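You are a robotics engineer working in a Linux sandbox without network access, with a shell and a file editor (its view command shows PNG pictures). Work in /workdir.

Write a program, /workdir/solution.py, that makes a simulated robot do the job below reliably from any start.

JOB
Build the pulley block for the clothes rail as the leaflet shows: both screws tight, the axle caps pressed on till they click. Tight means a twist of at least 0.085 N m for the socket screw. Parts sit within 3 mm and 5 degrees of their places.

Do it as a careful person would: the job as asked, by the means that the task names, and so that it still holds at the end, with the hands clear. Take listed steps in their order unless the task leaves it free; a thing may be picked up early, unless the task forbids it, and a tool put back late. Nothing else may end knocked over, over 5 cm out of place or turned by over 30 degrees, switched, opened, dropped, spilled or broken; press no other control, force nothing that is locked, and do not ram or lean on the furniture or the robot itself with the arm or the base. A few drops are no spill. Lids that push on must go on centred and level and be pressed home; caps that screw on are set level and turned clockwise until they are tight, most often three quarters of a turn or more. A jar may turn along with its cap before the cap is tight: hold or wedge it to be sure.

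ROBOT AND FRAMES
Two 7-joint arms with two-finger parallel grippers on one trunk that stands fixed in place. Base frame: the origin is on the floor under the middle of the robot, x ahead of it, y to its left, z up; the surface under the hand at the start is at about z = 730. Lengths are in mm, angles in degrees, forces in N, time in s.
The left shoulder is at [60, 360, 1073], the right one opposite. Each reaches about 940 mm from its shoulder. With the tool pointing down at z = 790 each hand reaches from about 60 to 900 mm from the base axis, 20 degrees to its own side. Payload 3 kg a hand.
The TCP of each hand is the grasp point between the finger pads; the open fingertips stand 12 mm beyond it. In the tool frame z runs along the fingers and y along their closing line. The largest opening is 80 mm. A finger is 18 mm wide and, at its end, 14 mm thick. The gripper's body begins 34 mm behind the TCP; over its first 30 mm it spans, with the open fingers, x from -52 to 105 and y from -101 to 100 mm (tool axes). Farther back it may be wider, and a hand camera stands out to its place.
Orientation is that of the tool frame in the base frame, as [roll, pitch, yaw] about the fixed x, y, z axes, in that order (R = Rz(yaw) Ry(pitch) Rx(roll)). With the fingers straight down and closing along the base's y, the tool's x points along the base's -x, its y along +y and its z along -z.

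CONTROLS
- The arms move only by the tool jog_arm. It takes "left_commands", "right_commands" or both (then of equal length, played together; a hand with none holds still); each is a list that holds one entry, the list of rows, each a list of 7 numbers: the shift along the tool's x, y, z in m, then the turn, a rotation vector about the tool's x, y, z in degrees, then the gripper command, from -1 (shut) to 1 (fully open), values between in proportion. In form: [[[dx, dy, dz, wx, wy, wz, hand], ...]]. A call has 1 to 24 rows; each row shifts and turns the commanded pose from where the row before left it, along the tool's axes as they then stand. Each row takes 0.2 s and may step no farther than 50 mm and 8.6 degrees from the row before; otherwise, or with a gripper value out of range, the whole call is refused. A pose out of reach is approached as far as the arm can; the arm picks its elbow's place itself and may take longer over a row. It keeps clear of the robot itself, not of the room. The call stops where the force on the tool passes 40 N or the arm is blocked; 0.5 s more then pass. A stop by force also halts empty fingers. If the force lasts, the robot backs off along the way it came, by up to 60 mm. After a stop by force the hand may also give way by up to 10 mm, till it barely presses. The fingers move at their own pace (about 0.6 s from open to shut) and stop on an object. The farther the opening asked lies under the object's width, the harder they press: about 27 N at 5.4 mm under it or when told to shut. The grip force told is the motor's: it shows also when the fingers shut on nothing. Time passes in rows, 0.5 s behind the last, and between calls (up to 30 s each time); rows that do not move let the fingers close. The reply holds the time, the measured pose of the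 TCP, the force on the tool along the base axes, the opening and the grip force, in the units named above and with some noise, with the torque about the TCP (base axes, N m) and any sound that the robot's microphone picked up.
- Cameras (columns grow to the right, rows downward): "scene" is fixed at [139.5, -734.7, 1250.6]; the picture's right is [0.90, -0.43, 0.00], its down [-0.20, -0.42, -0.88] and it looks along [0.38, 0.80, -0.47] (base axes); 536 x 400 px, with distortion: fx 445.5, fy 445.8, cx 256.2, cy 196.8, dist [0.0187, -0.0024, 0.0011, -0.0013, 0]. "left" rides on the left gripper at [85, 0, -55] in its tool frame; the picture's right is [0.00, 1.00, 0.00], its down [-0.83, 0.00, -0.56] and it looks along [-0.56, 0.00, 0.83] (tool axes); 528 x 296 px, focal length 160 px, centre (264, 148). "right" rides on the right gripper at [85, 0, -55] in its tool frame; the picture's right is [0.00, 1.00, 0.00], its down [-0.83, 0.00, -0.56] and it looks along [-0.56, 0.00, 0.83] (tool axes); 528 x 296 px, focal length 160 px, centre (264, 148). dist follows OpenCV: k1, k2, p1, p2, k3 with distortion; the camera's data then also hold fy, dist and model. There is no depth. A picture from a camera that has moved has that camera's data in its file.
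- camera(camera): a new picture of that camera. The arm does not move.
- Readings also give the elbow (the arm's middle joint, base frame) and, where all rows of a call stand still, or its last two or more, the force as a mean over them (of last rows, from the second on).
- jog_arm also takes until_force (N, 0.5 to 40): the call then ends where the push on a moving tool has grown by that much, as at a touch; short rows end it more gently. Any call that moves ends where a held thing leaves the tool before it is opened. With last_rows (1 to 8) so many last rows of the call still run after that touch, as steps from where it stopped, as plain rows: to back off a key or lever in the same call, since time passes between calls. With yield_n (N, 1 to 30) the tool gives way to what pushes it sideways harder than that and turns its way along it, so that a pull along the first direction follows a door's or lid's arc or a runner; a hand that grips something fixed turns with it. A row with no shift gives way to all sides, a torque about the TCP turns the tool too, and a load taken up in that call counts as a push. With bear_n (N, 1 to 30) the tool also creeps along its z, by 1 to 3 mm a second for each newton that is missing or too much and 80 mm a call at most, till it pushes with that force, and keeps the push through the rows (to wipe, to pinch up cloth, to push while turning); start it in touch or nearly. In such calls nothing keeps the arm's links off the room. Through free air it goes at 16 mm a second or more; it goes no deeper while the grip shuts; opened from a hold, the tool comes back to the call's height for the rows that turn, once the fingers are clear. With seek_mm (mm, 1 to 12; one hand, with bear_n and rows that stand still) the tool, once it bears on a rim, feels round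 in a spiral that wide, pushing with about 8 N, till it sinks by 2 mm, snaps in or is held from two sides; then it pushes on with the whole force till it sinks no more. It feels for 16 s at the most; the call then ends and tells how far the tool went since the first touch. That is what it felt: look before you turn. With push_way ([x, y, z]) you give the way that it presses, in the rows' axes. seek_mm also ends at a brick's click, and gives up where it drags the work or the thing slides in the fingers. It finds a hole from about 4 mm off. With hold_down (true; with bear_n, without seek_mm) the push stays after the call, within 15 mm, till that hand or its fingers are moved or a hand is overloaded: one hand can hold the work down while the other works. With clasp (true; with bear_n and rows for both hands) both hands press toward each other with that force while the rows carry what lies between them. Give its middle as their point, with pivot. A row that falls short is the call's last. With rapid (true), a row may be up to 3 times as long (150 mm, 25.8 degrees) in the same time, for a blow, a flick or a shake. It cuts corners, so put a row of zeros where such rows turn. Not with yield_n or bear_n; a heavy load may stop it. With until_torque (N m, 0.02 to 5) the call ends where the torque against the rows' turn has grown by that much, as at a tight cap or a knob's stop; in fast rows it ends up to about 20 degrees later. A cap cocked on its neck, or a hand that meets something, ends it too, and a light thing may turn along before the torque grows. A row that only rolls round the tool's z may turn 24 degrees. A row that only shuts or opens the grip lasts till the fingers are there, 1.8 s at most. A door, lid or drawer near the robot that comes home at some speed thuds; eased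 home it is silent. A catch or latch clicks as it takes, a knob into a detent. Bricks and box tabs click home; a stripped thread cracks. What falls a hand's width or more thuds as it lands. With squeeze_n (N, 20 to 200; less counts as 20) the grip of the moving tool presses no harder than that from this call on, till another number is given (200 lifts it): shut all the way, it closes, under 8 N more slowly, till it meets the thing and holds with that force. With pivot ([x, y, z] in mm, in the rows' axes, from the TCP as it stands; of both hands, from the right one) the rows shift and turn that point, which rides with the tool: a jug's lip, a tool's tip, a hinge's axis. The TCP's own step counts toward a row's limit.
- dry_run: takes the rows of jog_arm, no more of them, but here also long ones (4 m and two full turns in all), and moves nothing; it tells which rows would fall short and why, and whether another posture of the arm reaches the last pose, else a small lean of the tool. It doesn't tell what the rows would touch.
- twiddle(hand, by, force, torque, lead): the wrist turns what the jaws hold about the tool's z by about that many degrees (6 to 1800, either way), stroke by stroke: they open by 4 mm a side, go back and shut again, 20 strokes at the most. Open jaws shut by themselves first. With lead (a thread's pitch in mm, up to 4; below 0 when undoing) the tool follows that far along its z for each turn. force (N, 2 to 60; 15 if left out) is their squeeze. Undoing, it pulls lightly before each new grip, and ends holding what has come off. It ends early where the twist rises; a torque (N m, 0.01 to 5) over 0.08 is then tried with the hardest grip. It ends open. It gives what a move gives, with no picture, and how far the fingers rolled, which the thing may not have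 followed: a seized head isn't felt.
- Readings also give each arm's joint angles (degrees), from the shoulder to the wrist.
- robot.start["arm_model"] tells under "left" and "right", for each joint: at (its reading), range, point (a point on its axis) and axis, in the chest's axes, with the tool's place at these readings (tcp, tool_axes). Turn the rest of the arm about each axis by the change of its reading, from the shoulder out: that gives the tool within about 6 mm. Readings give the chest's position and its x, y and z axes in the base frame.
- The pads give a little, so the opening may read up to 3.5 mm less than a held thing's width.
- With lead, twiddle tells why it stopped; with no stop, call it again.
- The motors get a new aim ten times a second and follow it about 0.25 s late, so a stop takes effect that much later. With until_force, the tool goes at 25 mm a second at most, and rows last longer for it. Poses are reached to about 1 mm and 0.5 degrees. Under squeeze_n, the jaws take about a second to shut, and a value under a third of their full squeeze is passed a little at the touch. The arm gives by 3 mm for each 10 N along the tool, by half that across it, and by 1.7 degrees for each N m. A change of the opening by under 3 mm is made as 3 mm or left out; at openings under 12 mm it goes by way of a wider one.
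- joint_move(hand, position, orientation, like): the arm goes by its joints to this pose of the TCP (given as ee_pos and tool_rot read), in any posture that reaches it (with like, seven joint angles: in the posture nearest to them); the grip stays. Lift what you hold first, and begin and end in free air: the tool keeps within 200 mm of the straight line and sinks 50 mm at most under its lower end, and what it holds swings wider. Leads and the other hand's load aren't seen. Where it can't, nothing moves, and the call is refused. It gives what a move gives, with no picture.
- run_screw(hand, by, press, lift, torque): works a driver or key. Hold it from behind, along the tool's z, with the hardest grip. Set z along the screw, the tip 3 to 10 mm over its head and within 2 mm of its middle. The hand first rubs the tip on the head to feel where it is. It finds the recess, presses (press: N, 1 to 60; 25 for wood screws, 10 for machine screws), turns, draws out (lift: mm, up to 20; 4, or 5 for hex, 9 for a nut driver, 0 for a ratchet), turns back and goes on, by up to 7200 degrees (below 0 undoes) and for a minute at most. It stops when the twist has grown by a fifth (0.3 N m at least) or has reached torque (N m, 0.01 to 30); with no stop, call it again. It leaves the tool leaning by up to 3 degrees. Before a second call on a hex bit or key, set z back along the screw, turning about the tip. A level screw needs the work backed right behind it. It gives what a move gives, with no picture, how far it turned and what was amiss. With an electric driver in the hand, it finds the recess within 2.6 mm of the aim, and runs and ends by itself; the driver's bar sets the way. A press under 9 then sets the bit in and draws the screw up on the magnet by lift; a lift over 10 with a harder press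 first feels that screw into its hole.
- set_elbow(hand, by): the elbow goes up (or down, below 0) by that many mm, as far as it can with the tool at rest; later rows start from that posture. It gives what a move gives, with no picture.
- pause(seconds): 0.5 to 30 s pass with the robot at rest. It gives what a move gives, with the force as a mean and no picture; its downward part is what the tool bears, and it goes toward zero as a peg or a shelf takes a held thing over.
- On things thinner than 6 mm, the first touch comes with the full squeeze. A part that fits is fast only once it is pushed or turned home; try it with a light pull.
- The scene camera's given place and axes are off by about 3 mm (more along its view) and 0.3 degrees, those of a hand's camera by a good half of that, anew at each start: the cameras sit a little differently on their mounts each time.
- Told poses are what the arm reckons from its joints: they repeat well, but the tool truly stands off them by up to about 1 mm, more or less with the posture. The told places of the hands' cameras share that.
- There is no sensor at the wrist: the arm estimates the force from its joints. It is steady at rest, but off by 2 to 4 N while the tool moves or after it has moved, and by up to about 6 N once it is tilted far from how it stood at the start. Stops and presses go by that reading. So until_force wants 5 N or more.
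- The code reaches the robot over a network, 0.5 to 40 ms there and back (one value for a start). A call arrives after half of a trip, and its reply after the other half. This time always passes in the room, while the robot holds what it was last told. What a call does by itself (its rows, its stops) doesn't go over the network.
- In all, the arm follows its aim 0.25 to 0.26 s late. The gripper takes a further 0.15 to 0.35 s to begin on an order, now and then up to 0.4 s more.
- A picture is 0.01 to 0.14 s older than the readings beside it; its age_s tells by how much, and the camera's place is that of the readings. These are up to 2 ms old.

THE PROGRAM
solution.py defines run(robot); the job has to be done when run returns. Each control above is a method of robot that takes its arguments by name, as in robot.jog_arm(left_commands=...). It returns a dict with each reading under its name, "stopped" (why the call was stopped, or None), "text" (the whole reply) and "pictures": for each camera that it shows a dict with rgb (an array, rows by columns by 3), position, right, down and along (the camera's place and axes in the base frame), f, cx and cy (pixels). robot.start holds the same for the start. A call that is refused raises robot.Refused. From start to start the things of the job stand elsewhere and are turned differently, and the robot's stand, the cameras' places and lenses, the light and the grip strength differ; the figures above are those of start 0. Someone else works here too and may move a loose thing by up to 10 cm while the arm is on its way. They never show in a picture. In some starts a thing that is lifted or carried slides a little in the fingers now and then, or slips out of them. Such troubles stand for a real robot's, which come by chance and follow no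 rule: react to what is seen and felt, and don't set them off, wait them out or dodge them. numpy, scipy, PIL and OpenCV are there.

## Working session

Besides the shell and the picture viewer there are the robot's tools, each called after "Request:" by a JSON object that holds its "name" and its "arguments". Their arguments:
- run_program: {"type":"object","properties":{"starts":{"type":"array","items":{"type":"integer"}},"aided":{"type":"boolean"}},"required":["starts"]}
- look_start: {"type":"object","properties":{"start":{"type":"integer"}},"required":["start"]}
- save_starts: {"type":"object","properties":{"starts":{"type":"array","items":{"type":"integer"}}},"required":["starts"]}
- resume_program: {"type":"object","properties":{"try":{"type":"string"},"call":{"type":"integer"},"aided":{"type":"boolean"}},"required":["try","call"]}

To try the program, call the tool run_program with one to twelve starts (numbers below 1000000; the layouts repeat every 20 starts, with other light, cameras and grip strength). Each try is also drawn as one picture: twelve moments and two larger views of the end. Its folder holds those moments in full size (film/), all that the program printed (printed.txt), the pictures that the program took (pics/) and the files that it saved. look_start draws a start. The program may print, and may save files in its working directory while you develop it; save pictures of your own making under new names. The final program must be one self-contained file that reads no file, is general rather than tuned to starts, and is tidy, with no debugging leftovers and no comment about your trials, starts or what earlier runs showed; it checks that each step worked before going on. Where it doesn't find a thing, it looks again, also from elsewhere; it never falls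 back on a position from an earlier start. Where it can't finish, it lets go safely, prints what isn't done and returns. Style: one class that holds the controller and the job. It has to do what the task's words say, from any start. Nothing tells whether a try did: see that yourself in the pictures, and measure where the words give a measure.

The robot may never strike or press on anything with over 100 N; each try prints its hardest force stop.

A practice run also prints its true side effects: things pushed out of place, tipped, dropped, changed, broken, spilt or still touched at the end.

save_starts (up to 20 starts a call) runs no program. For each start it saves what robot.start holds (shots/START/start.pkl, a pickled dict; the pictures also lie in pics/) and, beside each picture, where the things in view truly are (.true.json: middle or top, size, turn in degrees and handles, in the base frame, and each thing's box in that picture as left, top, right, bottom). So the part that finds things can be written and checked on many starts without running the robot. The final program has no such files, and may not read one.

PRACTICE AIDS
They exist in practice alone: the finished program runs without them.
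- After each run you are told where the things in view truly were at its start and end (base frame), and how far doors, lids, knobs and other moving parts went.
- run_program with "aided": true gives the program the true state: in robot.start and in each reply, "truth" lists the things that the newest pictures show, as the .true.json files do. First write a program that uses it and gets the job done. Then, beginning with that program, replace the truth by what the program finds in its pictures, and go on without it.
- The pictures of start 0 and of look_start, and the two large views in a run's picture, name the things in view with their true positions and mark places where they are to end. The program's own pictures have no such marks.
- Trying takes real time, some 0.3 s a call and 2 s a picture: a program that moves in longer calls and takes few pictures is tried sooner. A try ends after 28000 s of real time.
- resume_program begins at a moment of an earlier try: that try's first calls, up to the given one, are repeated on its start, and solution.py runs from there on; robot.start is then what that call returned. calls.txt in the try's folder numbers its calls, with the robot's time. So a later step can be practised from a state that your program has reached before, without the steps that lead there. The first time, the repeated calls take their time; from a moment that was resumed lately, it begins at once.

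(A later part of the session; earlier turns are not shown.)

```bash
cd /workdir/dev; sed -n 520,800p p2.py
```

```text
    def furnish(self):
        """Enter the fixtures and all the things that the job begins with."""
        frame = self.frame()
        self.map_ground()
        common = dict(goal=None, overview=None, top=frame[:3, 2])
        self.things = [Record(body=body, home=home, seat=home, place=frame @ pose(home), near=carry(frame, home), **common)
                       for body, home in CHEEKS + RACKED]
        self.things += [Record(body=body, home=None, seat=None, place=None, near=carry(frame, (-100, 0, BOARD)), **common) for body in LOOSE]

    def survey(self, stations):
        views = []
        for x, y, z in stations:
            self.travel(tool_pose(carry(self.frame(), (x, y * SIDES[self.hand], z))))
            views.append(self.picture())
        return views

    def overlook(self, thing):
        """Pictures from four sides of the ground between a rod's home and its goal, by which to tell later where it fell."""
        self.use('left' if thing.home[1] > 0 else 'right')
        middle, views = carry(self.frame(), np.add(thing.home, thing.goal) / 2), []
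        for turn in np.array([120, 40, -40, -120]) * SIDES[self.hand]:
            self.travel(tool_pose([*middle[:2], 875], easy_yaw(self.hand, middle) + turn) @ pose((30, 0, 0)), 24)
            views.append(self.picture())
            hide_body(views[-1].clear, views[-1], thing.body, self.frame() @ pose(thing.home), 2)
        return views

    def search(self, wider):
        """Pictures of the table by both hands: the first ones anew, with stress on what has changed, or from wider round."""
        views = []
        for hand in sorted(SIDES, key=lambda hand: hand != self.hand):
            self.use(hand)
            if wider:
                views += self.survey(self.WIDER_SURVEY)
                continue
            for earlier in self.first_views[hand]:
                self.travel(earlier.tool)
                views.append(self.picture())
                favour_news(views[-1], earlier)
        return views

    def calibrate(self):
        """Learn how the camera sits on the hand and where this arm finds the bench; keeps the pictures of the table."""
        side, frame = SIDES[self.hand], self.frame()
        views = self.survey(self.SURVEY[::-1])
        for yaw, x in (70 * side, 49), (0, 85), (-90 * side, 49):
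            self.travel(tool_pose(carry(frame, (x, 0, 830)), yaw))
            views.append(self.picture())
        self.mount[self.hand], frame = fit_mount(views, frame)
        board = carry(frame, grid(280, 10) * [0.5, 1, 1] + [0, 0, BOARD])
        self.board_colour[self.hand] = colour_of(views[:3], board)
        for view in views:
            view.camera = view.told @ self.mount[self.hand]
            judge_colours(view, self.board_colour[self.hand])
        if edge_support(views[3:], UPPER_CHEEK, frame @ pose(CHEEKS[1][1]))[0] < 0.2:
            raise RuntimeError('the pictures of the cheeks do not agree')
        self.frames[self.hand], self.first_views[self.hand] = frame, views[:3]
        self.furnish()

    def candidates(self, views, thing, count, least):
        """Fits of a thing to what the pictures show on the table beside the other things, the best first."""
        body, terrain, area, fits = thing.body, self.terrain(thing), self.area(), []
        known = [other for other in self.things if other is not thing and other.place is not None]
        area[..., 2] = cv2.erode(heights_at(terrain, area), np.ones((13, 13))) + 8
        for peak in colour_peaks(views, body, area, known, count):
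            fit = recognise(best_views(views, peak)[:2], body, peak, terrain, 8)
            if fit.share > least and all(np.linalg.norm(fit.middle - other.near) > 12 for other in known):
                fits.append(fit)
        fits.sort(key=lambda fit: -fit.merit)
        return [fit for index, fit in enumerate(fits) if all(np.linalg.norm(fit.middle - other.middle) > 12 for other in fits[:index])]

    def spot_loose_parts(self, views):
        for body in {body.name: body for body in LOOSE}.values():
            alike = [thing for thing in self.things if thing.body is body]
            for thing, fit in zip(alike, self.candidates(views, alike[0], len(alike) + 6, 0.35)):
                thing.place, thing.near = fit.place, fit.middle

    def find(self, thing):
        """Look closely at a thing where it was last; failing that, search the table for it. Gives the close pictures."""
        untouched, thing.seat = self.racked(thing), None
        fits = [self.inspect(thing, thing.near)]
        fits[0].certain |= untouched and fits[0].seat == thing.home and fits[0].share > 0.28
        if thing.overview and not (fits[0].certain and (fits[0].seat or fits[0].merit > 5)):
            fits = self.follow_traces(thing, fits[0])
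        for scope, tries, least in ('near', 1, 0.3), ('table', 4, 0.15), ('wider', 4, 0.15):
            if not any(fit.certain for fit in fits):
                views = fits[0].views if scope == 'near' else self.search(scope == 'wider')
                for lead in self.candidates(views, thing, 6, least)[:tries]:
                    if not fits[-1].certain:
                        fits.append(self.inspect(thing, lead.middle))
        fit = max(fits, key=lambda fit: fit.merit if fit.certain else fit.share - 0.1 * self.doubts(fit) - 10)
        if not fit.certain:
            fit = self.inspect(thing, fit.middle)
            self.guesses.append(fit.middle)
            if fit.share < 0.25:
                raise RuntimeError(f'the {thing.body.name} is not to be found')
        self.use(fit.hand)
        thing.place, thing.near, thing.seat, thing.level, thing.share = fit.place, fit.middle, fit.seat, fit.level, fit.share
        return fit.views

    def follow_traces(self, thing, fit):
        """A fit of a rod and further ones from where the ground has changed, each credited with the change at its place."""
        votes, fits = newness(self.overlook(thing), thing.overview, self.guesses), [fit]
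        for _ in range(3):
            trace = trace_rod(votes, self.area(), self.terrain(thing), self.chance)
            if trace.votes < 1.3:
                break
            fits.append(self.inspect(thing, trace.middle, trace.axis))
            fits[-1].certain |= fits[-1].share > (0.2 if trace.votes > 2.2 else 0.29) and np.linalg.norm(fits[-1].middle - trace.middle) < 12
            if fits[-1].certain:
                break
            self.guesses.append(trace.middle)
        for fit in fits:
            fit.merit += 1.5 * votes(along_rod(fit.middle, fit.place[:3, 2])).mean()
        return fits

    def inspect(self, thing, point, axis=None):
        """Look at a point from two sides; gives the best fit of a thing there, with the pictures. A likely axis is favoured."""
        body, goal = thing.body, carry(self.frame(), thing.goal or thing.home)
        self.use(min(SIDES, key=lambda hand: reach_to(hand, point) - 40 * (hand == self.hand)
                     + 1000 * (reach_to(hand, goal) > self.REACH - 10) + 2000 * (reach_to(hand, point) > self.REACH - 10)))
        views, terrain, fits = self.look_round(thing, point), self.terrain(thing), []
        for seat, play in (thing.goal, body.play), (thing.home, max(body.play, 3.5)):
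            if seat and np.linalg.norm((carry(self.frame(), seat) - point)[:2]) < 30:
                fits.append(confirm(views, body, self.frame() @ pose(seat), terrain))
                if sits_at(views, fits[-1], self.frame() @ pose(seat), play, terrain):
                    fits[-1].seat = seat
                    fits[-1].merit += 1
        if not any(fit.seat and fit.share > body.clear + 0.13 for fit in fits):
            fits.append(recognise(views, body, point, terrain, 10 if axis is None else 20))
            if axis is not None:
                fits[-1].merit -= 1.1
                fits.append(recognise(views, body, point, terrain, 4, axis))
        fit = max(fits, key=lambda fit: fit.merit)
        fit.views, fit.hand = views, self.hand
        fit.certain = fit.share > (body.clear if fit.seat else body.sure + 0.12 * self.doubts(fit)) and fit.merit > 1.4
        return fit

    def look_round(self, thing, point):
        terrain, stations, views = self.terrain(thing), [], []
        roomy, points = self.airway(), hand_points(0, self.opening[self.hand])
        for yaw, pitch in itertools.product(easy_yaw(self.hand, point) + np.arange(-135, 136, 15), (0, 18)):
            tool = tool_pose(point, yaw, pitch) @ pose((-35, 0, -30 - min(thing.body.radius, 60)))
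            tool = raised(tool, max(0, -clearance(roomy, points, tool)))
            ray = np.linspace(point, carry(tool, CAMERA_IN_HAND), 60)[8:]
            hidden = (heights_at(terrain, ray) > ray[:, 2] + 5).any()
            stations.append((yaw, tool, tool[2, 3] + 200 * hidden + 0.8 * pitch + 2 * self.strain(tool)))
        now = tool_angles(self.hand, self.tool())[0]
        pairs = [pair for pair in itertools.permutations(stations, 2) if 70 < abs(pair[0][0] - pair[1][0]) < 95]
        for _, tool, _ in min(pairs, key=lambda pair: pair[0][2] + pair[1][2] + 0.05 * abs(pair[0][0] - now)):
            self.travel(tool)
            views.append(self.picture())
        return views

    # Moving

    def read(self, name, hand=None):
        return self.reading[f'{hand or self.hand}_{name}']

    def tool(self, hand=None):
        return pose(self.read('ee_pos', hand), *self.read('tool_rot', hand)[::-1])

    def use(self, hand):
        """Change hands. The two arms find the bench in slightly different places, and the map moves along with it."""
        if hand != self.hand:
            self.park()
            shift, self.hand = self.frames[hand] @ np.linalg.inv(self.frame()), hand
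            self.map_ground()
            for thing in self.things:
                thing.near, thing.place = carry(shift, thing.near), None if thing.place is None else shift @ thing.place

    def park(self):
        self.travel(tool_pose((330, 450 * SIDES[self.hand], 1000)))

    def airway(self):
        """The heights over which the hand and its load travel."""
        return np.maximum(widened(self.terrain(), 12), BOARD + 22) + 10

    def course(self, start, end, spacing):
        """Poses on the straight way between two poses, spacing mm or a quarter as many degrees apart."""
        ends = np.array([[*tool[:3, 3], *tool_angles(self.hand, tool)] for tool in (start, end)])
        change = ends[1] - ends[0]
        count = int(max(np.linalg.norm(change[:3]), 4.1 * np.linalg.norm(change[3:])) / spacing) + 1
        return [tool_pose(values[:3], *values[3:]) for values in np.linspace(*ends, count + 1)]

    def travel(self, target, opening=None):
        """Go to a pose, or to the lowest clear point above it, passing just over what stands in the way."""
        opening = self.opening[self.hand] if opening is None else opening
        airway, points = self.airway(), hand_points(0, max(opening, self.read('width')))
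        if self.held:
            points = np.vstack([points, carry(self.held.hold, self.held.thing.body.rims)])
        path = [raised(tool, max(0, -clearance(airway, points, tool))) for tool in self.course(self.tool(), target, 12 if self.held else 16)]
        target = path[-1]
        heights = maximum_filter1d([tool[2, 3] for tool in path], 5)
        heights = np.minimum(np.maximum.accumulate(heights), np.maximum.accumulate(heights[::-1])[::-1])
        path = [raised(tool, height - tool[2, 3]) for tool, height in zip(path, heights)]
        for _ in range(2):
            if self.tool()[2, 3] < heights[0] - 4:
                self.move(path[0])
        self.opening[self.hand] = opening
        stopped = self.jog(self.rows_through(path[2:-1:2] + [path[-1], target], 45) + [[0] * 6 + [opening]])
        if stopped or np.linalg.norm(self.tool()[:3, 3] - target[:3, 3]) > 15:
            self.unwind()
            raise RuntimeError(f'the {self.hand} hand did not get through')

    def unwind(self):
        """Rise, and bring the arm back into the posture that it began with."""
        self.move(raised(self.tool(), 80))
        self.reading = self.robot.joint_move(hand=self.hand, position=[420, 220 * SIDES[self.hand], 1050], orientation=[180, 0, 180],
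                                             like=self.robot.start['arm_model'][self.hand]['at'])
        self.aim[self.hand] = self.tool()

    def settle(self, tool):
        """Bring the hand exactly above a pose."""
        for _ in range(2):
            above = raised(tool, self.aim[self.hand][2, 3] - tool[2, 3])
            if np.linalg.norm(offset(self.aim[self.hand], above)) > 0.5:
                self.move(above)

    def move(self, target, stride=30, rest=0, **options):
        return self.jog(self.rows_through([target], stride) + [[0] * 6 + [self.opening[self.hand]]] * rest, **options)

    def set_fingers(self, opening):
        self.opening[self.hand] = opening
        self.jog([[0] * 6 + [opening]] * 2)

    def rows_through(self, path, stride, swing=8):
        """Rows of a shift (mm), a turn (degrees) and an opening (mm) that lead from here through some poses."""
        rows = []
        for start, end in zip([self.aim[self.hand]] + path, path):
            step = np.linalg.inv(start) @ end
            turn = Rotation.from_matrix(step[:3, :3]).as_rotvec(degrees=True)
            count = int(max(np.linalg.norm(step[:3, 3]) / stride, np.linalg.norm(turn) / swing)) + 1
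            for index in range(count):
                shift = Rotation.from_rotvec(-turn * index / count, degrees=True).apply(step[:3, 3])
                rows.append([*shift / count, *turn / count, self.opening[self.hand]])
        return rows

    def commands(self, rows):
        scaled = np.array(rows) / [1000, 1000, 1000, 1, 1, 1, 40] - [0, 0, 0, 0, 0, 0, 1]
        return {f'{self.hand}_commands': [scaled.tolist()]}

    def can_go(self, poses):
        path = [tool for start, end in zip([self.tool()] + poses, poses) for tool in self.course(start, end, 300)[1:]]
        return 'every row is in reach' in self.robot.dry_run(**self.commands(self.rows_through(path, 1000, 180)))['text']

    def follow_aim(self, rows, exact):
        """Keep track of the commanded pose. The arm scatters about it, so a reading only draws it part of the way."""
        aim = self.aim[self.hand]
        for row in rows:
            aim = aim @ nudged(np.eye(4), row[:6])
        miss = offset(aim, self.tool())
        self.aim[self.hand] = nudged(aim, miss * (0.3 if exact and np.linalg.norm(miss) < 1.8 else 1))

    def jog(self, rows, **options):
        """Play rows; tells whether something stopped them."""
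        for first in range(0, len(rows), 24):
            self.reading = self.robot.jog_arm(**self.commands(rows[first:first + 24]), **options)
            self.follow_aim(rows[first:first + 24], exact=not self.reading['stopped'] and 'bear_n' not in options)
            self.snapped |= 'heard' in self.reading['text'] and 'snap' in self.reading['text']
            if self.held and self.read('width') < 3:
                held, self.held = self.held, None
                held.thing.near = carry(self.tool() @ held.hold, held.thing.body.middle)
                held.thing.near[2] = heights_at(self.terrain(), held.thing.near) + 8
                raise RuntimeError(f'the {held.thing.body.name} slipped from the fingers')
            if self.reading['stopped']:
                return True
        return False


def run(robot):
    PulleyBuilder(robot).build()
```

```bash
cd /workdir/dev; cat p1.py
```

```text
"""Builds the pulley block for the clothes rail. Lengths are in mm and angles in degrees."""
import itertools
from types import SimpleNamespace as Record

import cv2
import numpy as np
from scipy.ndimage import distance_transform_edt, maximum_filter1d
from scipy.spatial.distance import cdist
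from scipy.spatial.transform import Rotation


TABLE, BOARD = 730, 742


def pose(position=(0, 0, 0), yaw=0, pitch=0, roll=0):
    matrix = np.eye(4)
    matrix[:3, :3] = Rotation.from_euler('xyz', [roll, pitch, yaw], degrees=True).as_matrix()
    matrix[:3, 3] = position
    return matrix


def carry(matrix, points):
    return np.asarray(points, float) @ matrix[:3, :3].T + matrix[:3, 3]


def nudged(matrix, change):
    """Shift a pose (mm) and turn it about its own origin (degrees), in the outer frame's axes."""
    result = matrix.copy()
    result[:3, :3] = Rotation.from_rotvec(change[3:6], degrees=True).as_matrix() @ matrix[:3, :3]
    result[:3, 3] += change[:3]
    return result


def offset(start, end):
    """The change by which one pose is nudged into another."""
    turn = Rotation.from_matrix(end[:3, :3] @ start[:3, :3].T).as_rotvec(degrees=True)
    return np.r_[end[:3, 3] - start[:3, 3], turn]


def slab(x, y, z, radius=0):
    """An upright prism with rounded corners, given by its spans."""
    return (np.mean(x), np.mean(y), np.ptp(x) / 2, np.ptp(y) / 2, radius, *z)


def disc(radius, z, x=0, y=0):
    return (x, y, radius, radius, radius, *z)


def prism_distance(prisms, points, longer=0):
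    x, y, half_x, half_y, radius, low, high = prisms.T
    dx = np.abs(points[..., 0, None] - x) - half_x + radius
    dy = np.abs(points[..., 1, None] - y) - half_y + radius
    side = np.hypot(np.maximum(dx, 0), np.maximum(dy, 0)) + np.minimum(np.maximum(dx, dy), 0) - radius
    end = np.maximum(low - points[..., 2, None], points[..., 2, None] - high) - longer
    return (np.hypot(np.maximum(side, 0), np.maximum(end, 0)) + np.minimum(np.maximum(side, end), 0)).min(-1)


def distance(body, points):
    """Signed distance of points, in the body's own frame, from its surface."""
    outside = prism_distance(body.solids, points)
    if len(body.holes):
        return np.maximum(outside, -prism_distance(body.holes, points, longer=0.5))
    return outside


def outline(prism, spacing):
    """Points round a prism's foot and the directions of its rim there."""
    x, y, half_x, half_y, radius, low, _ = prism
    angles = np.radians([np.linspace(a, a + 90, 13) for a in (0, 90, 180, 270)])
    corners = np.array([[1, 1], [-1, 1], [-1, -1], [1, -1]]) * [half_x - radius, half_y - radius]
    path = (corners[:, None] + radius * np.stack([np.cos(angles), np.sin(angles)], -1)).reshape(-1, 2)
    path = np.vstack([path, path[:1]]) + [x, y]
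    length = np.r_[0, np.cumsum(np.linalg.norm(np.diff(path, axis=0), axis=1))]
    count = max(12, int(length[-1] / spacing))
    marks = (np.arange(count) + 0.5) * length[-1] / count
    behind, ahead = (np.stack([np.interp(marks + d, length, path[:, 0]), np.interp(marks + d, length, path[:, 1]),
                               np.full(count, low)], -1) for d in (-0.2, 0.2))
    return (behind + ahead) / 2, (ahead - behind) * length[-1] / count / 0.4


def shape(solids, holes=(), spacing=1.5, **facts):
    """A body of upright prisms with prisms cut out of it, and points along all their rims."""
    body = Record(solids=np.array(solids, float), holes=np.array(holes, float).reshape(-1, 7), spacing=spacing, **facts)
    body.outlines = [(prism, *outline(prism, spacing)) for prism in [*body.solids, *body.holes]]
    body.rims = np.vstack([points + [0, 0, lift] for prism, points, _ in body.outlines for lift in (0, prism[6] - prism[5])])
    body.steps = np.vstack([steps for _, _, steps in body.outlines for _ in range(2)])
    on_surface = np.abs(distance(body, body.rims)) < 0.2
    body.rims, body.steps = body.rims[on_surface], body.steps[on_surface]
    body.radius = np.linalg.norm(body.rims, axis=1).max()
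    return body


def visible_edges(body, to_camera):
    """The rims and upright contours of a body that a camera can see: points and steps along them."""
    eye = np.linalg.inv(to_camera)[:3, 3]
    points, steps = [body.rims], [body.steps]
    for x, y, half_x, half_y, radius, low, high in body.solids:
        corners = np.array([[1, 1], [-1, 1], [-1, -1], [1, -1]]) * [half_x - radius, half_y - radius] + [x, y]
        if radius:
            rays = eye[:2] - corners
            gaps = np.maximum(np.linalg.norm(rays, axis=1), radius)
            angles = np.arctan2(rays[:, 1], rays[:, 0]) + np.outer([1, -1], np.arccos(radius / gaps))
            corners = np.unique((corners + radius * np.stack([np.cos(angles), np.sin(angles)], -1)).reshape(-1, 2), axis=0)
        count = max(1, round((high - low) / body.spacing))
        heights = low + (np.arange(count) + 0.5) * (high - low) / count
        lines = np.array([[*corner, z] for corner in corners for z in heights])
        lines = lines[np.abs(distance(body, lines)) < 0.05]
        points.append(lines)
        steps.append(np.tile([0, 0, (high - low) / count], (len(lines), 1)))
    points, steps = np.vstack(points), np.vstack(steps)
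    rays = eye - points
    rays /= np.linalg.norm(rays, axis=1, keepdims=True)
    marks = np.r_[0.6, np.arange(1.5, min(2 * body.radius, 45), 1.5)]
    seen = distance(body, points[:, None] + rays[:, None] * marks[:, None]).min(1) > -0.1
    return points[seen], steps[seen]


def pixels(view, points):
    """Where points in the camera's frame lie in the picture."""
    return points[..., :2] / np.maximum(points[..., 2:], 1) * view.focal + view.centre


def sample(image, spots):
    if not spots.size:
        return np.zeros(spots.shape[:-1] + image.shape[2:])
    flat = spots.reshape(-1, spots.shape[-2], 2).astype(np.float32)
    values = cv2.remap(image, flat, None, cv2.INTER_LINEAR, borderMode=cv2.BORDER_CONSTANT)
    return values.reshape(spots.shape[:-1] + image.shape[2:])


def heights_at(terrain, points):
    rows = np.clip(np.rint(points[..., 0]).astype(int), 0, terrain.shape[0] - 1)
    columns = np.clip(np.rint(points[..., 1]).astype(int) + terrain.shape[1] // 2, 0, terrain.shape[1] - 1)
    return terrain[rows, columns]


def prism_corners(prism):
    foot = outline(prism, 3)[0]
    return np.vstack([foot, foot + [0, 0, prism[6] - prism[5]]])


def stamp(terrain, body, place):
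    """Raise the terrain, a map of heights with a cell for each square millimetre, to cover a body."""
    for prism in body.solids:
        points = carry(place, prism_corners(prism))
        cells = np.rint(points[:, 1::-1] + [terrain.shape[1] // 2, 0]).astype(np.int32)
        low, high = np.clip([cells.min(0), cells.max(0) + 1], [[0], [1]], np.array(terrain.shape[::-1]) - [[1], [0]])
        patch = terrain[low[1]:high[1], low[0]:high[0]]
        cover = cv2.fillConvexPoly(np.zeros_like(patch), cv2.convexHull((cells - low).astype(np.int32)), points[:, 2].max())
        np.maximum(patch, cover, out=patch)


def hide(mask, view, points):
    """Blank the part of a picture that some points in the base frame enclose."""
    spots = pixels(view, carry(np.linalg.inv(view.camera), points))
    cv2.fillConvexPoly(mask, cv2.convexHull(np.clip(np.rint(spots), -4000, 4000).astype(np.int32)), 0)


def hide_body(mask, view, body, place, margin):
    for prism in body.solids:
        hide(mask, view, carry(place, prism_corners(prism + margin * np.array([0, 0, 1, 1, 1, -1, 1]))))


def drawn_edges(view, body, to_camera, terrain=None):
    """Visible edge points of a body with their pixels, normals and weights in the picture."""
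    points, steps = visible_edges(body, to_camera)
    spots = pixels(view, carry(to_camera, points))
    along = pixels(view, carry(to_camera, points + steps)) - spots
    lengths = np.linalg.norm(along, axis=1) + 1e-6
    normals = along[:, ::-1] * [1, -1] / lengths[:, None]
    overlap = np.exp(-0.5 * cdist(spots, spots, 'sqeuclidean') / 1.2 ** 2) * (normals @ normals.T) ** 2 @ lengths
    weights = lengths / np.maximum(1, overlap / 3)
    if terrain is not None:
        world = carry(view.camera @ to_camera, points)
        rays = world[:, None] + (view.camera[:3, 3] - world)[:, None] * np.linspace(0.005, 0.6, 50)[:, None]
        weights = weights * (heights_at(terrain, rays) < rays[..., 2] + 2).all(1)
    return Record(points=points, spots=spots, normals=normals, weights=weights)


def ramp(values, low, high):
    return np.clip((values - low) / (high - low), 0, 1)


def judge_colours(view, board_colour):
    """Note in a view how much each pixel looks like each of the parts' materials, judged against the board."""
    logs = np.log(view.image + 6) - board_colour
    red, blue = logs[..., 0] - logs[..., 1], logs[..., 2] - logs[..., 1]
    window = int(np.clip(75 * view.focal / (view.camera[2, 3] - TABLE), 20, 100)) * 2 + 1
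    around = np.log(cv2.medianBlur(view.image.astype(np.uint8), window) + 6.0) - board_colour
    bright = logs[..., 1] - around[..., 1]
    neutral = ramp(np.abs(red - blue), 0.4, 0.2) * ramp(np.abs(red + blue - 0.1), 0.3, 0.2)
    unlike = np.linalg.norm(logs - around - bright[..., None], axis=2)
    maps = {'red': ramp(red + blue, 0.25, 0.45) * ramp(red, 0.3, 0.5),
            'blue': ramp(blue, 0.14, 0.28),
            'yellow': np.maximum(ramp(red + blue, -0.05, -0.25), ramp(bright, 0.5, 0.8) * ramp(red + blue, 0.06, 0)),
            'white': ramp(bright, 0.15, 0.4) * neutral,
            'black': ramp(bright, -0.15, -0.45) * neutral,
            'steel': np.maximum(ramp(np.abs(bright), 0.1, 0.3), ramp(unlike, 0.05, 0.12)) * neutral,
            'wood': ramp(bright, 0.1, 0.3) * ramp(red - blue, 0.15, 0.25)}
    view.colours = {name: values.astype(np.float32) for name, values in maps.items()}
    purple, warm = (cv2.GaussianBlur(hue, (0, 0), 0.7) for hue in (red + blue, red - blue))
    steely = ramp(purple, 0.02, 0.1) * ramp(purple, 0.45, 0.3) * ramp(np.abs(warm), 0.4, 0.2)
    on_grey = cv2.GaussianBlur(cv2.medianBlur(np.uint8(255 * steely), 41) / 255, (0, 0), 4)
    view.sheen = np.float32(60 * np.exp(np.dstack([0.7 * steely, (0.4 + 1.1 * on_grey) * bright])))


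def image_for(view, body, place):
    """The picture in which to look for a body's edges. Lying steel is told by its hue, as its highlight would pass for an edge."""
    return view.sheen if view.colours and body.colour == 'steel' and 30 < lean_of(place) < 150 else view.image


def edge_support(views, body, place, shifts=np.zeros((1, 3)), reach=1.0, terrain=None):
    """For each shift of a body, the share of its edges in view that the pictures show, and their length."""
    shown, length = np.zeros(len(shifts)), np.zeros(len(shifts))
    for view in views:
        to_view = np.linalg.inv(view.camera)
        edges = drawn_edges(view, body, to_view @ place, terrain)
        spots = pixels(view, carry(to_view, carry(place, edges.points) + shifts[:, None]))
        sides = spots + reach * edges.normals, spots - reach * edges.normals
        first, second = (sample(image_for(view, body, place), side) for side in sides)
        contrast = (((first - second) / (first + second + 20)) ** 2).sum(-1)
        support = contrast / (contrast + 0.12 ** 2 * reach)
        if view.colours:
            support *= 0.5 + 0.5 * np.maximum(*(sample(view.colours[body.colour], side) for side in sides))
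        weights = edges.weights * (sample(view.clear, spots) > 0.99)
        shown += (support * weights).sum(1)
        length += weights.sum(1)
    return shown / (length + 10), length


def fit_edges(pairs, relative, spread, widths=(2.0, 1.0, 0.7), terrain=None):
    """Find the parameters under which the bodies' edges lie on the pictures' edges.

    pairs: (view, body); relative(parameters): each body's pose in its camera; spread: how far
    each parameter may be off; widths: the search range of each round, in pixels.
    """
    spread = np.asarray(spread, float)
    free = np.flatnonzero(spread)
    found = np.zeros(len(spread))
    for width in widths:
        offsets = np.arange(-3 * width - 1, 3 * width + 1.01, 0.25)
        moved = [relative(found + 0.01 * spread[k] * np.eye(len(spread))[k]) for k in free]
        slopes, profiles, weights = [], [], []
        for index, ((view, body), to_camera) in enumerate(zip(pairs, relative(found))):
            edges = drawn_edges(view, body, to_camera, terrain)
            slopes.append(np.stack([((pixels(view, carry(poses[index], edges.points)) - edges.spots) * edges.normals).sum(1)
                                    for poses in moved], 1) * 100)
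            colours = sample(image_for(view, body, view.camera @ to_camera), edges.spots[:, None] + edges.normals[:, None] * offsets[:, None])
            rises = (colours[:, 4:] - colours[:, :-4]) / (colours.mean(1, keepdims=True) + 10)
            profiles.append(np.linalg.norm(rises, axis=2))
            weights.append(edges.weights * (sample(view.clear, edges.spots) > 0.99))
        slopes, profiles, weights = np.vstack(slopes), np.vstack(profiles), np.concatenate(weights)
        offsets, before = offsets[2:-2], found[free] / spread[free]
        change = np.zeros(len(free))
        for _ in range(12):
            near = np.exp(-0.5 * ((offsets - (slopes @ change)[:, None]) / width) ** 2)
            votes = (profiles / 0.12) ** 4 * near + 1e-9
            targets = votes @ offsets / votes.sum(1)
            strength = (profiles * near).max(1)
            trust = weights * strength ** 2 / (strength ** 2 + 0.15 ** 2)
            trust = trust / (1 + ((targets - slopes @ change) / width) ** 2) / width ** 2 * 0.2
            change = np.linalg.solve((slopes.T * trust) @ slopes + np.eye(len(free)), slopes.T @ (trust * targets) - before)
        found[free] += change * spread[free]
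    return found


def lean_of(place):
    """The angle between a pose's z axis and the vertical."""
    return np.degrees(np.arccos(np.clip(place[2, 2], -1, 1)))


def heading_of(way):
    return np.degrees(np.arctan2(way[1], way[0]))


def grid(span, step):
    marks = np.arange(-(span // step), span // step + 1) * step
    return np.array([(x, y, 0.0) for x in marks for y in marks])


def settle_on_edges(views, body, place, spread, terrain):
    """Refine a pose; gives it with the share and the length of its edges that the pictures show."""
    spread = [*spread[:5], 0 if body.round and lean_of(place) % 180 < 1 else spread[5]]
    change = fit_edges([(view, body) for view in views],
                       lambda change: [np.linalg.inv(view.camera) @ nudged(place, change) for view in views],
                       spread, terrain=terrain)
    place = nudged(place, change)
    share, length = edge_support(views, body, place, terrain=terrain)
    return Record(body=body, place=place, middle=carry(place, body.middle), share=share[0],
                  merit=(share[0] - 0.3) * length[0] ** 0.5, seat=None, level=not spread[3])


def confirm(views, body, place, terrain, span=3):
    """Find a body within a few millimetres of a pose that it is expected to have."""
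    shifts = grid(span, 1)
    best = shifts[np.argmax(edge_support(views, body, place, shifts, terrain=terrain)[0])]
    return settle_on_edges(views, body, nudged(place, [*best, 0, 0, 0]), [2, 2, 0.5, 0, 0, 3], terrain)


def sits_at(views, fit, place, play, terrain):
    """Whether a body that was found near a seat is in it, and not beside it or askew on the rim of a pocket."""
    if np.linalg.norm(fit.place[:3, 3] - place[:3, 3]) > play:
        return False
    return not fit.body.pocketed or lean_of(settle_on_edges(views, fit.body, fit.place, [1, 1, 1.5, 6, 6, 2], terrain).place) < 5.3


def slid_along(views, body, place):
    """The pose of a long body, shifted along its length to where the pictures show the most of it."""
    reach = max(0, int(body.radius) - 25)
    shifts = np.outer(np.arange(-reach, reach + 1), place[:3, np.argmax(np.ptp(body.rims, axis=0))])
    share, length = edge_support(views, body, place, shifts, reach=1.8)
    return nudged(place, [*shifts[np.argmax((share - 0.3) * length ** 0.5)], 0, 0, 0])


def recognise(views, body, near, terrain, span, axis=None):
    """Find how a body rests near a point: standing, lying, upside down or leaning on something. Its axis may be known."""
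    rests, leans = body.rests, body.leans
    if axis is not None:
        along = pose(yaw=heading_of(axis), pitch=np.degrees(np.arccos(axis[2])))
        rests, leans = [rest for rest in rests if abs(rest[:3, 2] @ axis) > 0.97], [along, along @ pose(pitch=180)]
    ground = cv2.erode(terrain, np.ones((5, 5)))
    uneven = np.ptp(heights_at(terrain, near + grid(body.radius + 3, 3))) > 3
    step = np.mean([np.linalg.norm(view.camera[:3, 3] - near) / view.focal for view in views]) * 1.5
    shifts, guesses = grid(span, step), []
    for stable, attitude in [(True, a) for a in rests] + [(False, a) for a in leans if uneven or not rests]:
        rims, places = carry(attitude, body.rims), near - carry(attitude, body.middle) + shifts
        places[:, 2] = (heights_at(ground, rims[::2] + places[:, None]) - rims[::2, 2]).max(1)
        place = nudged(attitude, [*np.median(places, 0), 0, 0, 0])
        share, length = edge_support(views, body, place, places - place[:3, 3], reach=1.8)
        merits = (share - 0.3) * length ** 0.5
        guesses.append((merits.max(), stable, nudged(attitude, [*places[np.argmax(merits)], 0, 0, 0])))
    guesses.sort(key=lambda guess: -guess[0])
    fits = [settle_on_edges(views, body, slid_along(views, body, place), [3, 3, 0.5, 0, 0, 8], terrain)
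            for _, _, place in [guess for guess in guesses if guess[1]][:4]]
    for _, _, place in [guess for guess in guesses if not guess[1]][:4]:
        fit = settle_on_edges(views, body, slid_along(views, body, place), [3, 3, 3, 8, 8, 8], terrain)
        fit.merit *= 0.92
        if all(abs(lean_of(fit.place) - lean_of(rest)) > 8 for rest in rests):
            fits.append(fit)
    fits.sort(key=lambda fit: -fit.merit)
    fits[0].rivals = fits[1:]  # DEV
    return fits[0]


def fit_held(view, body, tool, hold):
    """How a thing sits in the fingers, from a picture: it may have slid down between the pads and tilted."""
    pads, slides = tool @ pose((0, 0, 5)), np.r_[0, np.arange(2.5, 12.5, 0.5)]
    shares, lengths = edge_support([view], body, tool @ hold, np.outer(slides, [0, 0, -1]))
    slide = slides[np.argmax(shares * (lengths + 10) / (lengths[0] + 10) + 0.05 * (slides == 0))]
    guess = np.linalg.inv(pads) @ raised(tool @ hold, -slide)
    change = fit_edges([(view, body)], lambda change: [np.linalg.inv(view.camera) @ pads @ nudged(np.eye(4), change) @ guess],
                       [0.7, 0.7, 0.5, 2, 2, 0] if slide else [0.7, 0.7, 0, 0, 0, 0], (2, 1.4, 1, 0.7))
    return np.linalg.inv(tool) @ pads @ nudged(np.eye(4), change) @ guess


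def fit_tip(view, body, tool, hold, slack):
    """How a thin rod sits in the fingers, from where a picture shows its tip.

    The rod is told by being unlike its background, as its highlight would pass for an edge. A swing
    toward or away from the camera is harder to see than one across, and counts only beyond a slack angle.
    """
    logs = np.log(view.image + 6) - np.log(cv2.medianBlur(np.uint8(view.image), 15) + 6.0)
    bright = logs.mean(2)
    unlike = np.float32(np.tanh(np.hypot(np.linalg.norm(logs - bright[..., None], axis=2) / 0.12, bright / 0.5)))
    to_camera, (radius, end) = np.linalg.inv(view.camera) @ tool, body.tip
    pivot, tip = carry(hold, [(0, 0, body.grip), (0, 0, end)])
    ways = np.array([np.cross(hold[:3, 2], [0, 1, 0]), [0, 1, 0]])
    swings = np.mgrid[-9:10:0.2, -4:4:0.2].reshape(2, -1).T
    around = np.mgrid[-6:6.1:0.5, -6:6.1:0.5].reshape(2, -1).T
    outside = np.hypot(around[:, 0], 1.3 * np.minimum(around[:, 1], 0)) - radius * view.focal / carry(to_camera, tip)[2]
    pattern = -outside * np.exp(-0.5 * (outside / 1.2) ** 2) * np.where(around[:, 1] > 0, 0.4, 1)
    pattern /= np.where(pattern > 0, pattern[pattern > 0].sum(), -pattern[pattern < 0].sum())
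    likeness = sample(unlike, pixels(view, carry(to_camera, tip + swings @ ways))[:, None] + around) @ pattern
    swing = swings[np.argmax(likeness - 0.001 * (swings ** 2).sum(1))]
    fit_tip.last = swing, likeness.max()  # DEV
    angles = np.degrees(swing / (body.grip - end))
    believed = [abs(angles[0]) > slack and likeness.max() > 0.45, abs(swing[1]) > 0.7 and likeness.max() > 0.33]
    turn = np.cross(angles * believed @ ways, hold[:3, 2])
    return nudged(pose(pivot), [0, 0, 0, *turn]) @ pose(-pivot) @ hold


def news_in(view, earlier, size):
    """How much each pixel of a picture differs from an earlier one from the same place; what fills a window of some size is shade."""
    rows, columns = np.indices(view.clear.shape)
    rays = np.dstack([(np.dstack([columns, rows]) - view.centre) / view.focal, np.ones(rows.shape)])
    spots = pixels(earlier, carry(np.linalg.inv(earlier.camera) @ view.camera, 230 * rays))
    now, before, window = np.log(view.image + 6), np.log(sample(earlier.image, spots) + 6), np.ones((3, 3))
    now -= cv2.medianBlur(np.uint8(np.clip(128 + 100 * (now - before), 0, 255)), size) / np.float32(100) - 1.28
    change = np.maximum(now - cv2.dilate(before, window), cv2.erode(before, window) - now).max(2)
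    return ramp(change, 0.04, 0.14) * view.clear * sample(earlier.clear, spots)


def favour_news(view, earlier):
    """Play down the colours in a picture wherever an earlier one showed the same."""
    news = cv2.dilate(news_in(view, earlier, 41), np.ones((3, 3)))
    view.colours = {name: colour * (0.25 + 0.75 * news) for name, colour in view.colours.items()}


def count_near(places, points):
    """How many of some places lie close to each point."""
    return sum(np.linalg.norm(points - place, axis=-1) < 18 for place in places)


def newness(views, earlier, doubted):
    """A function that tells for any points in how many of the pictures something thin has appeared there."""
    news = [cv2.GaussianBlur(news_in(*pair, 19), (0, 0), 1.2) for pair in zip(views, earlier)]

    def votes(points):
        seen = sum(sample(change, pixels(view, carry(np.linalg.inv(view.camera), points))) for view, change in zip(views, news))
        return seen - 0.7 * count_near(doubted, points)
    return votes


def along_rod(middle, axis):
    return middle[..., None, :] + axis[..., None, :] * np.linspace(-22, 22, 15)[:, None]


def trace_rod(votes, area, terrain, chance):
    """Search at random for the short rod with the most votes that stands or has both its halves borne by the terrain."""
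    ground = cv2.erode(terrain, np.ones((3, 3)))
    cells = np.stack([np.dstack([area[..., :2], heights_at(ground, area) + height]) for height in (4, 13, 23)])
    cells = cells.reshape(-1, 3)[np.argsort(-votes(cells).ravel())[:150]]
    rods = np.hstack([cells.repeat(150, 0), chance.normal(size=(22500, 3))])
    for scatter in 4, 3, 2, 1.5, 1, 0.6, 0.3, 0:
        rods[:, 3:] /= np.linalg.norm(rods[:, 3:], axis=1, keepdims=True)
        axes, flat = along_rod(rods[:, :3], rods[:, 3:]), np.hypot(rods[:, 3], rods[:, 4])
        gaps = axes[..., 2] - heights_at(ground, axes) - 1 - 4 * flat[:, None]
        unborne = np.clip(np.maximum(gaps[:, :7].min(1), gaps[:, 8:].min(1)), 0, 15) * (flat > 0.2)
        scores = votes(axes).mean(1) - 0.1 * np.maximum(np.abs(gaps.min(1)) - 1.5, 0) - 0.05 * unborne
        rods = rods[np.argsort(-scores)[:150]].repeat(30, 0)
        rods += scatter * chance.normal(size=rods.shape) * [1, 1, 1, 0.05, 0.05, 0.05]
    return Record(middle=rods[0, :3], axis=rods[0, 3:], votes=scores.max())


def colour_peaks(views, body, area, known, count):
    """The cells of an area (rows by columns of base points, 3 mm apart) most like a body in colour."""
    total, seen = np.zeros(area.shape[:2], np.float32), np.zeros(area.shape[:2], np.float32)
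    for view in views:
        colour = view.colours[body.colour].copy()
        for other in known:
            if other.body.colour == body.colour:
                hide_body(colour, view, other.body, other.place, 2.5)
        spots = pixels(view, carry(np.linalg.inv(view.camera), area))
        weight = sample(view.clear, spots) / (((area - view.camera[:3, 3]) ** 2).sum(-1) / 300 ** 2)
        total += sample(colour, spots) * weight
        seen += weight
    likeness = total / (seen + 0.05) * (area[..., 2] < 800)
    size = min(body.radius, 25) / 3
    likeness = cv2.GaussianBlur(likeness, (0, 0), 0.55 * size) - 0.5 * cv2.GaussianBlur(likeness, (0, 0), 1.5 * size)
    peaks = []
    while len(peaks) < count and likeness.max() > 0.06:
        peaks.append(area[np.unravel_index(np.argmax(likeness), likeness.shape)])
        likeness[np.linalg.norm(area - peaks[-1], axis=2) < 1.3 * body.radius] = 0
    return peaks


def best_views(views, point):
    """The pictures in the order of how well they show a point."""
    def drawback(view):
        spot = pixels(view, carry(np.linalg.inv(view.camera), [point]))
        return np.linalg.norm(view.camera[:3, 3] - point) + 1000 * (sample(view.clear, spot)[0] < 0.9)
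    return sorted(views, key=drawback)


def hand_view(shot, tool, width, mount, board_colour):
    """A hand camera's picture with the camera's pose and a mask of what the fingers leave clear."""
    told = pose(shot['position'])
    told[:3, :3] = Rotation.from_matrix(np.stack([shot['right'], shot['down'], shot['along']], 1)).as_matrix()
    view = Record(image=cv2.GaussianBlur(np.float32(shot['rgb']), (0, 0), 0.6), focal=shot['f'],
                  centre=np.array([shot['cx'], shot['cy']]) - 0.5, tool=tool, told=told, camera=told @ mount, colours=None)
    view.clear = np.zeros(view.image.shape[:2], np.float32)
    view.clear[2:-16, 2:-2] = 1
    for side in 1, -1:
        finger = [[x, side * (width / 2 + y), z] for x in (-11, 11) for y, z in ((-1, 13), (17, 13), (-1, -36), (30, -36))]
        hide(view.clear, view, carry(tool, finger))
    if board_colour is not None:
        judge_colours(view, board_colour)
    return view


def colour_of(views, points):
    """The median hue that the pictures show at some points, as logarithms against green."""
    logs = []
    for view in views:
        spots = pixels(view, carry(np.linalg.inv(view.camera), points))
        logs.append(np.log(sample(view.image, spots) + 6)[sample(view.clear, spots) > 0.99])
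    logs = np.vstack(logs)
    return np.median(logs - logs[:, 1:2], 0)
```

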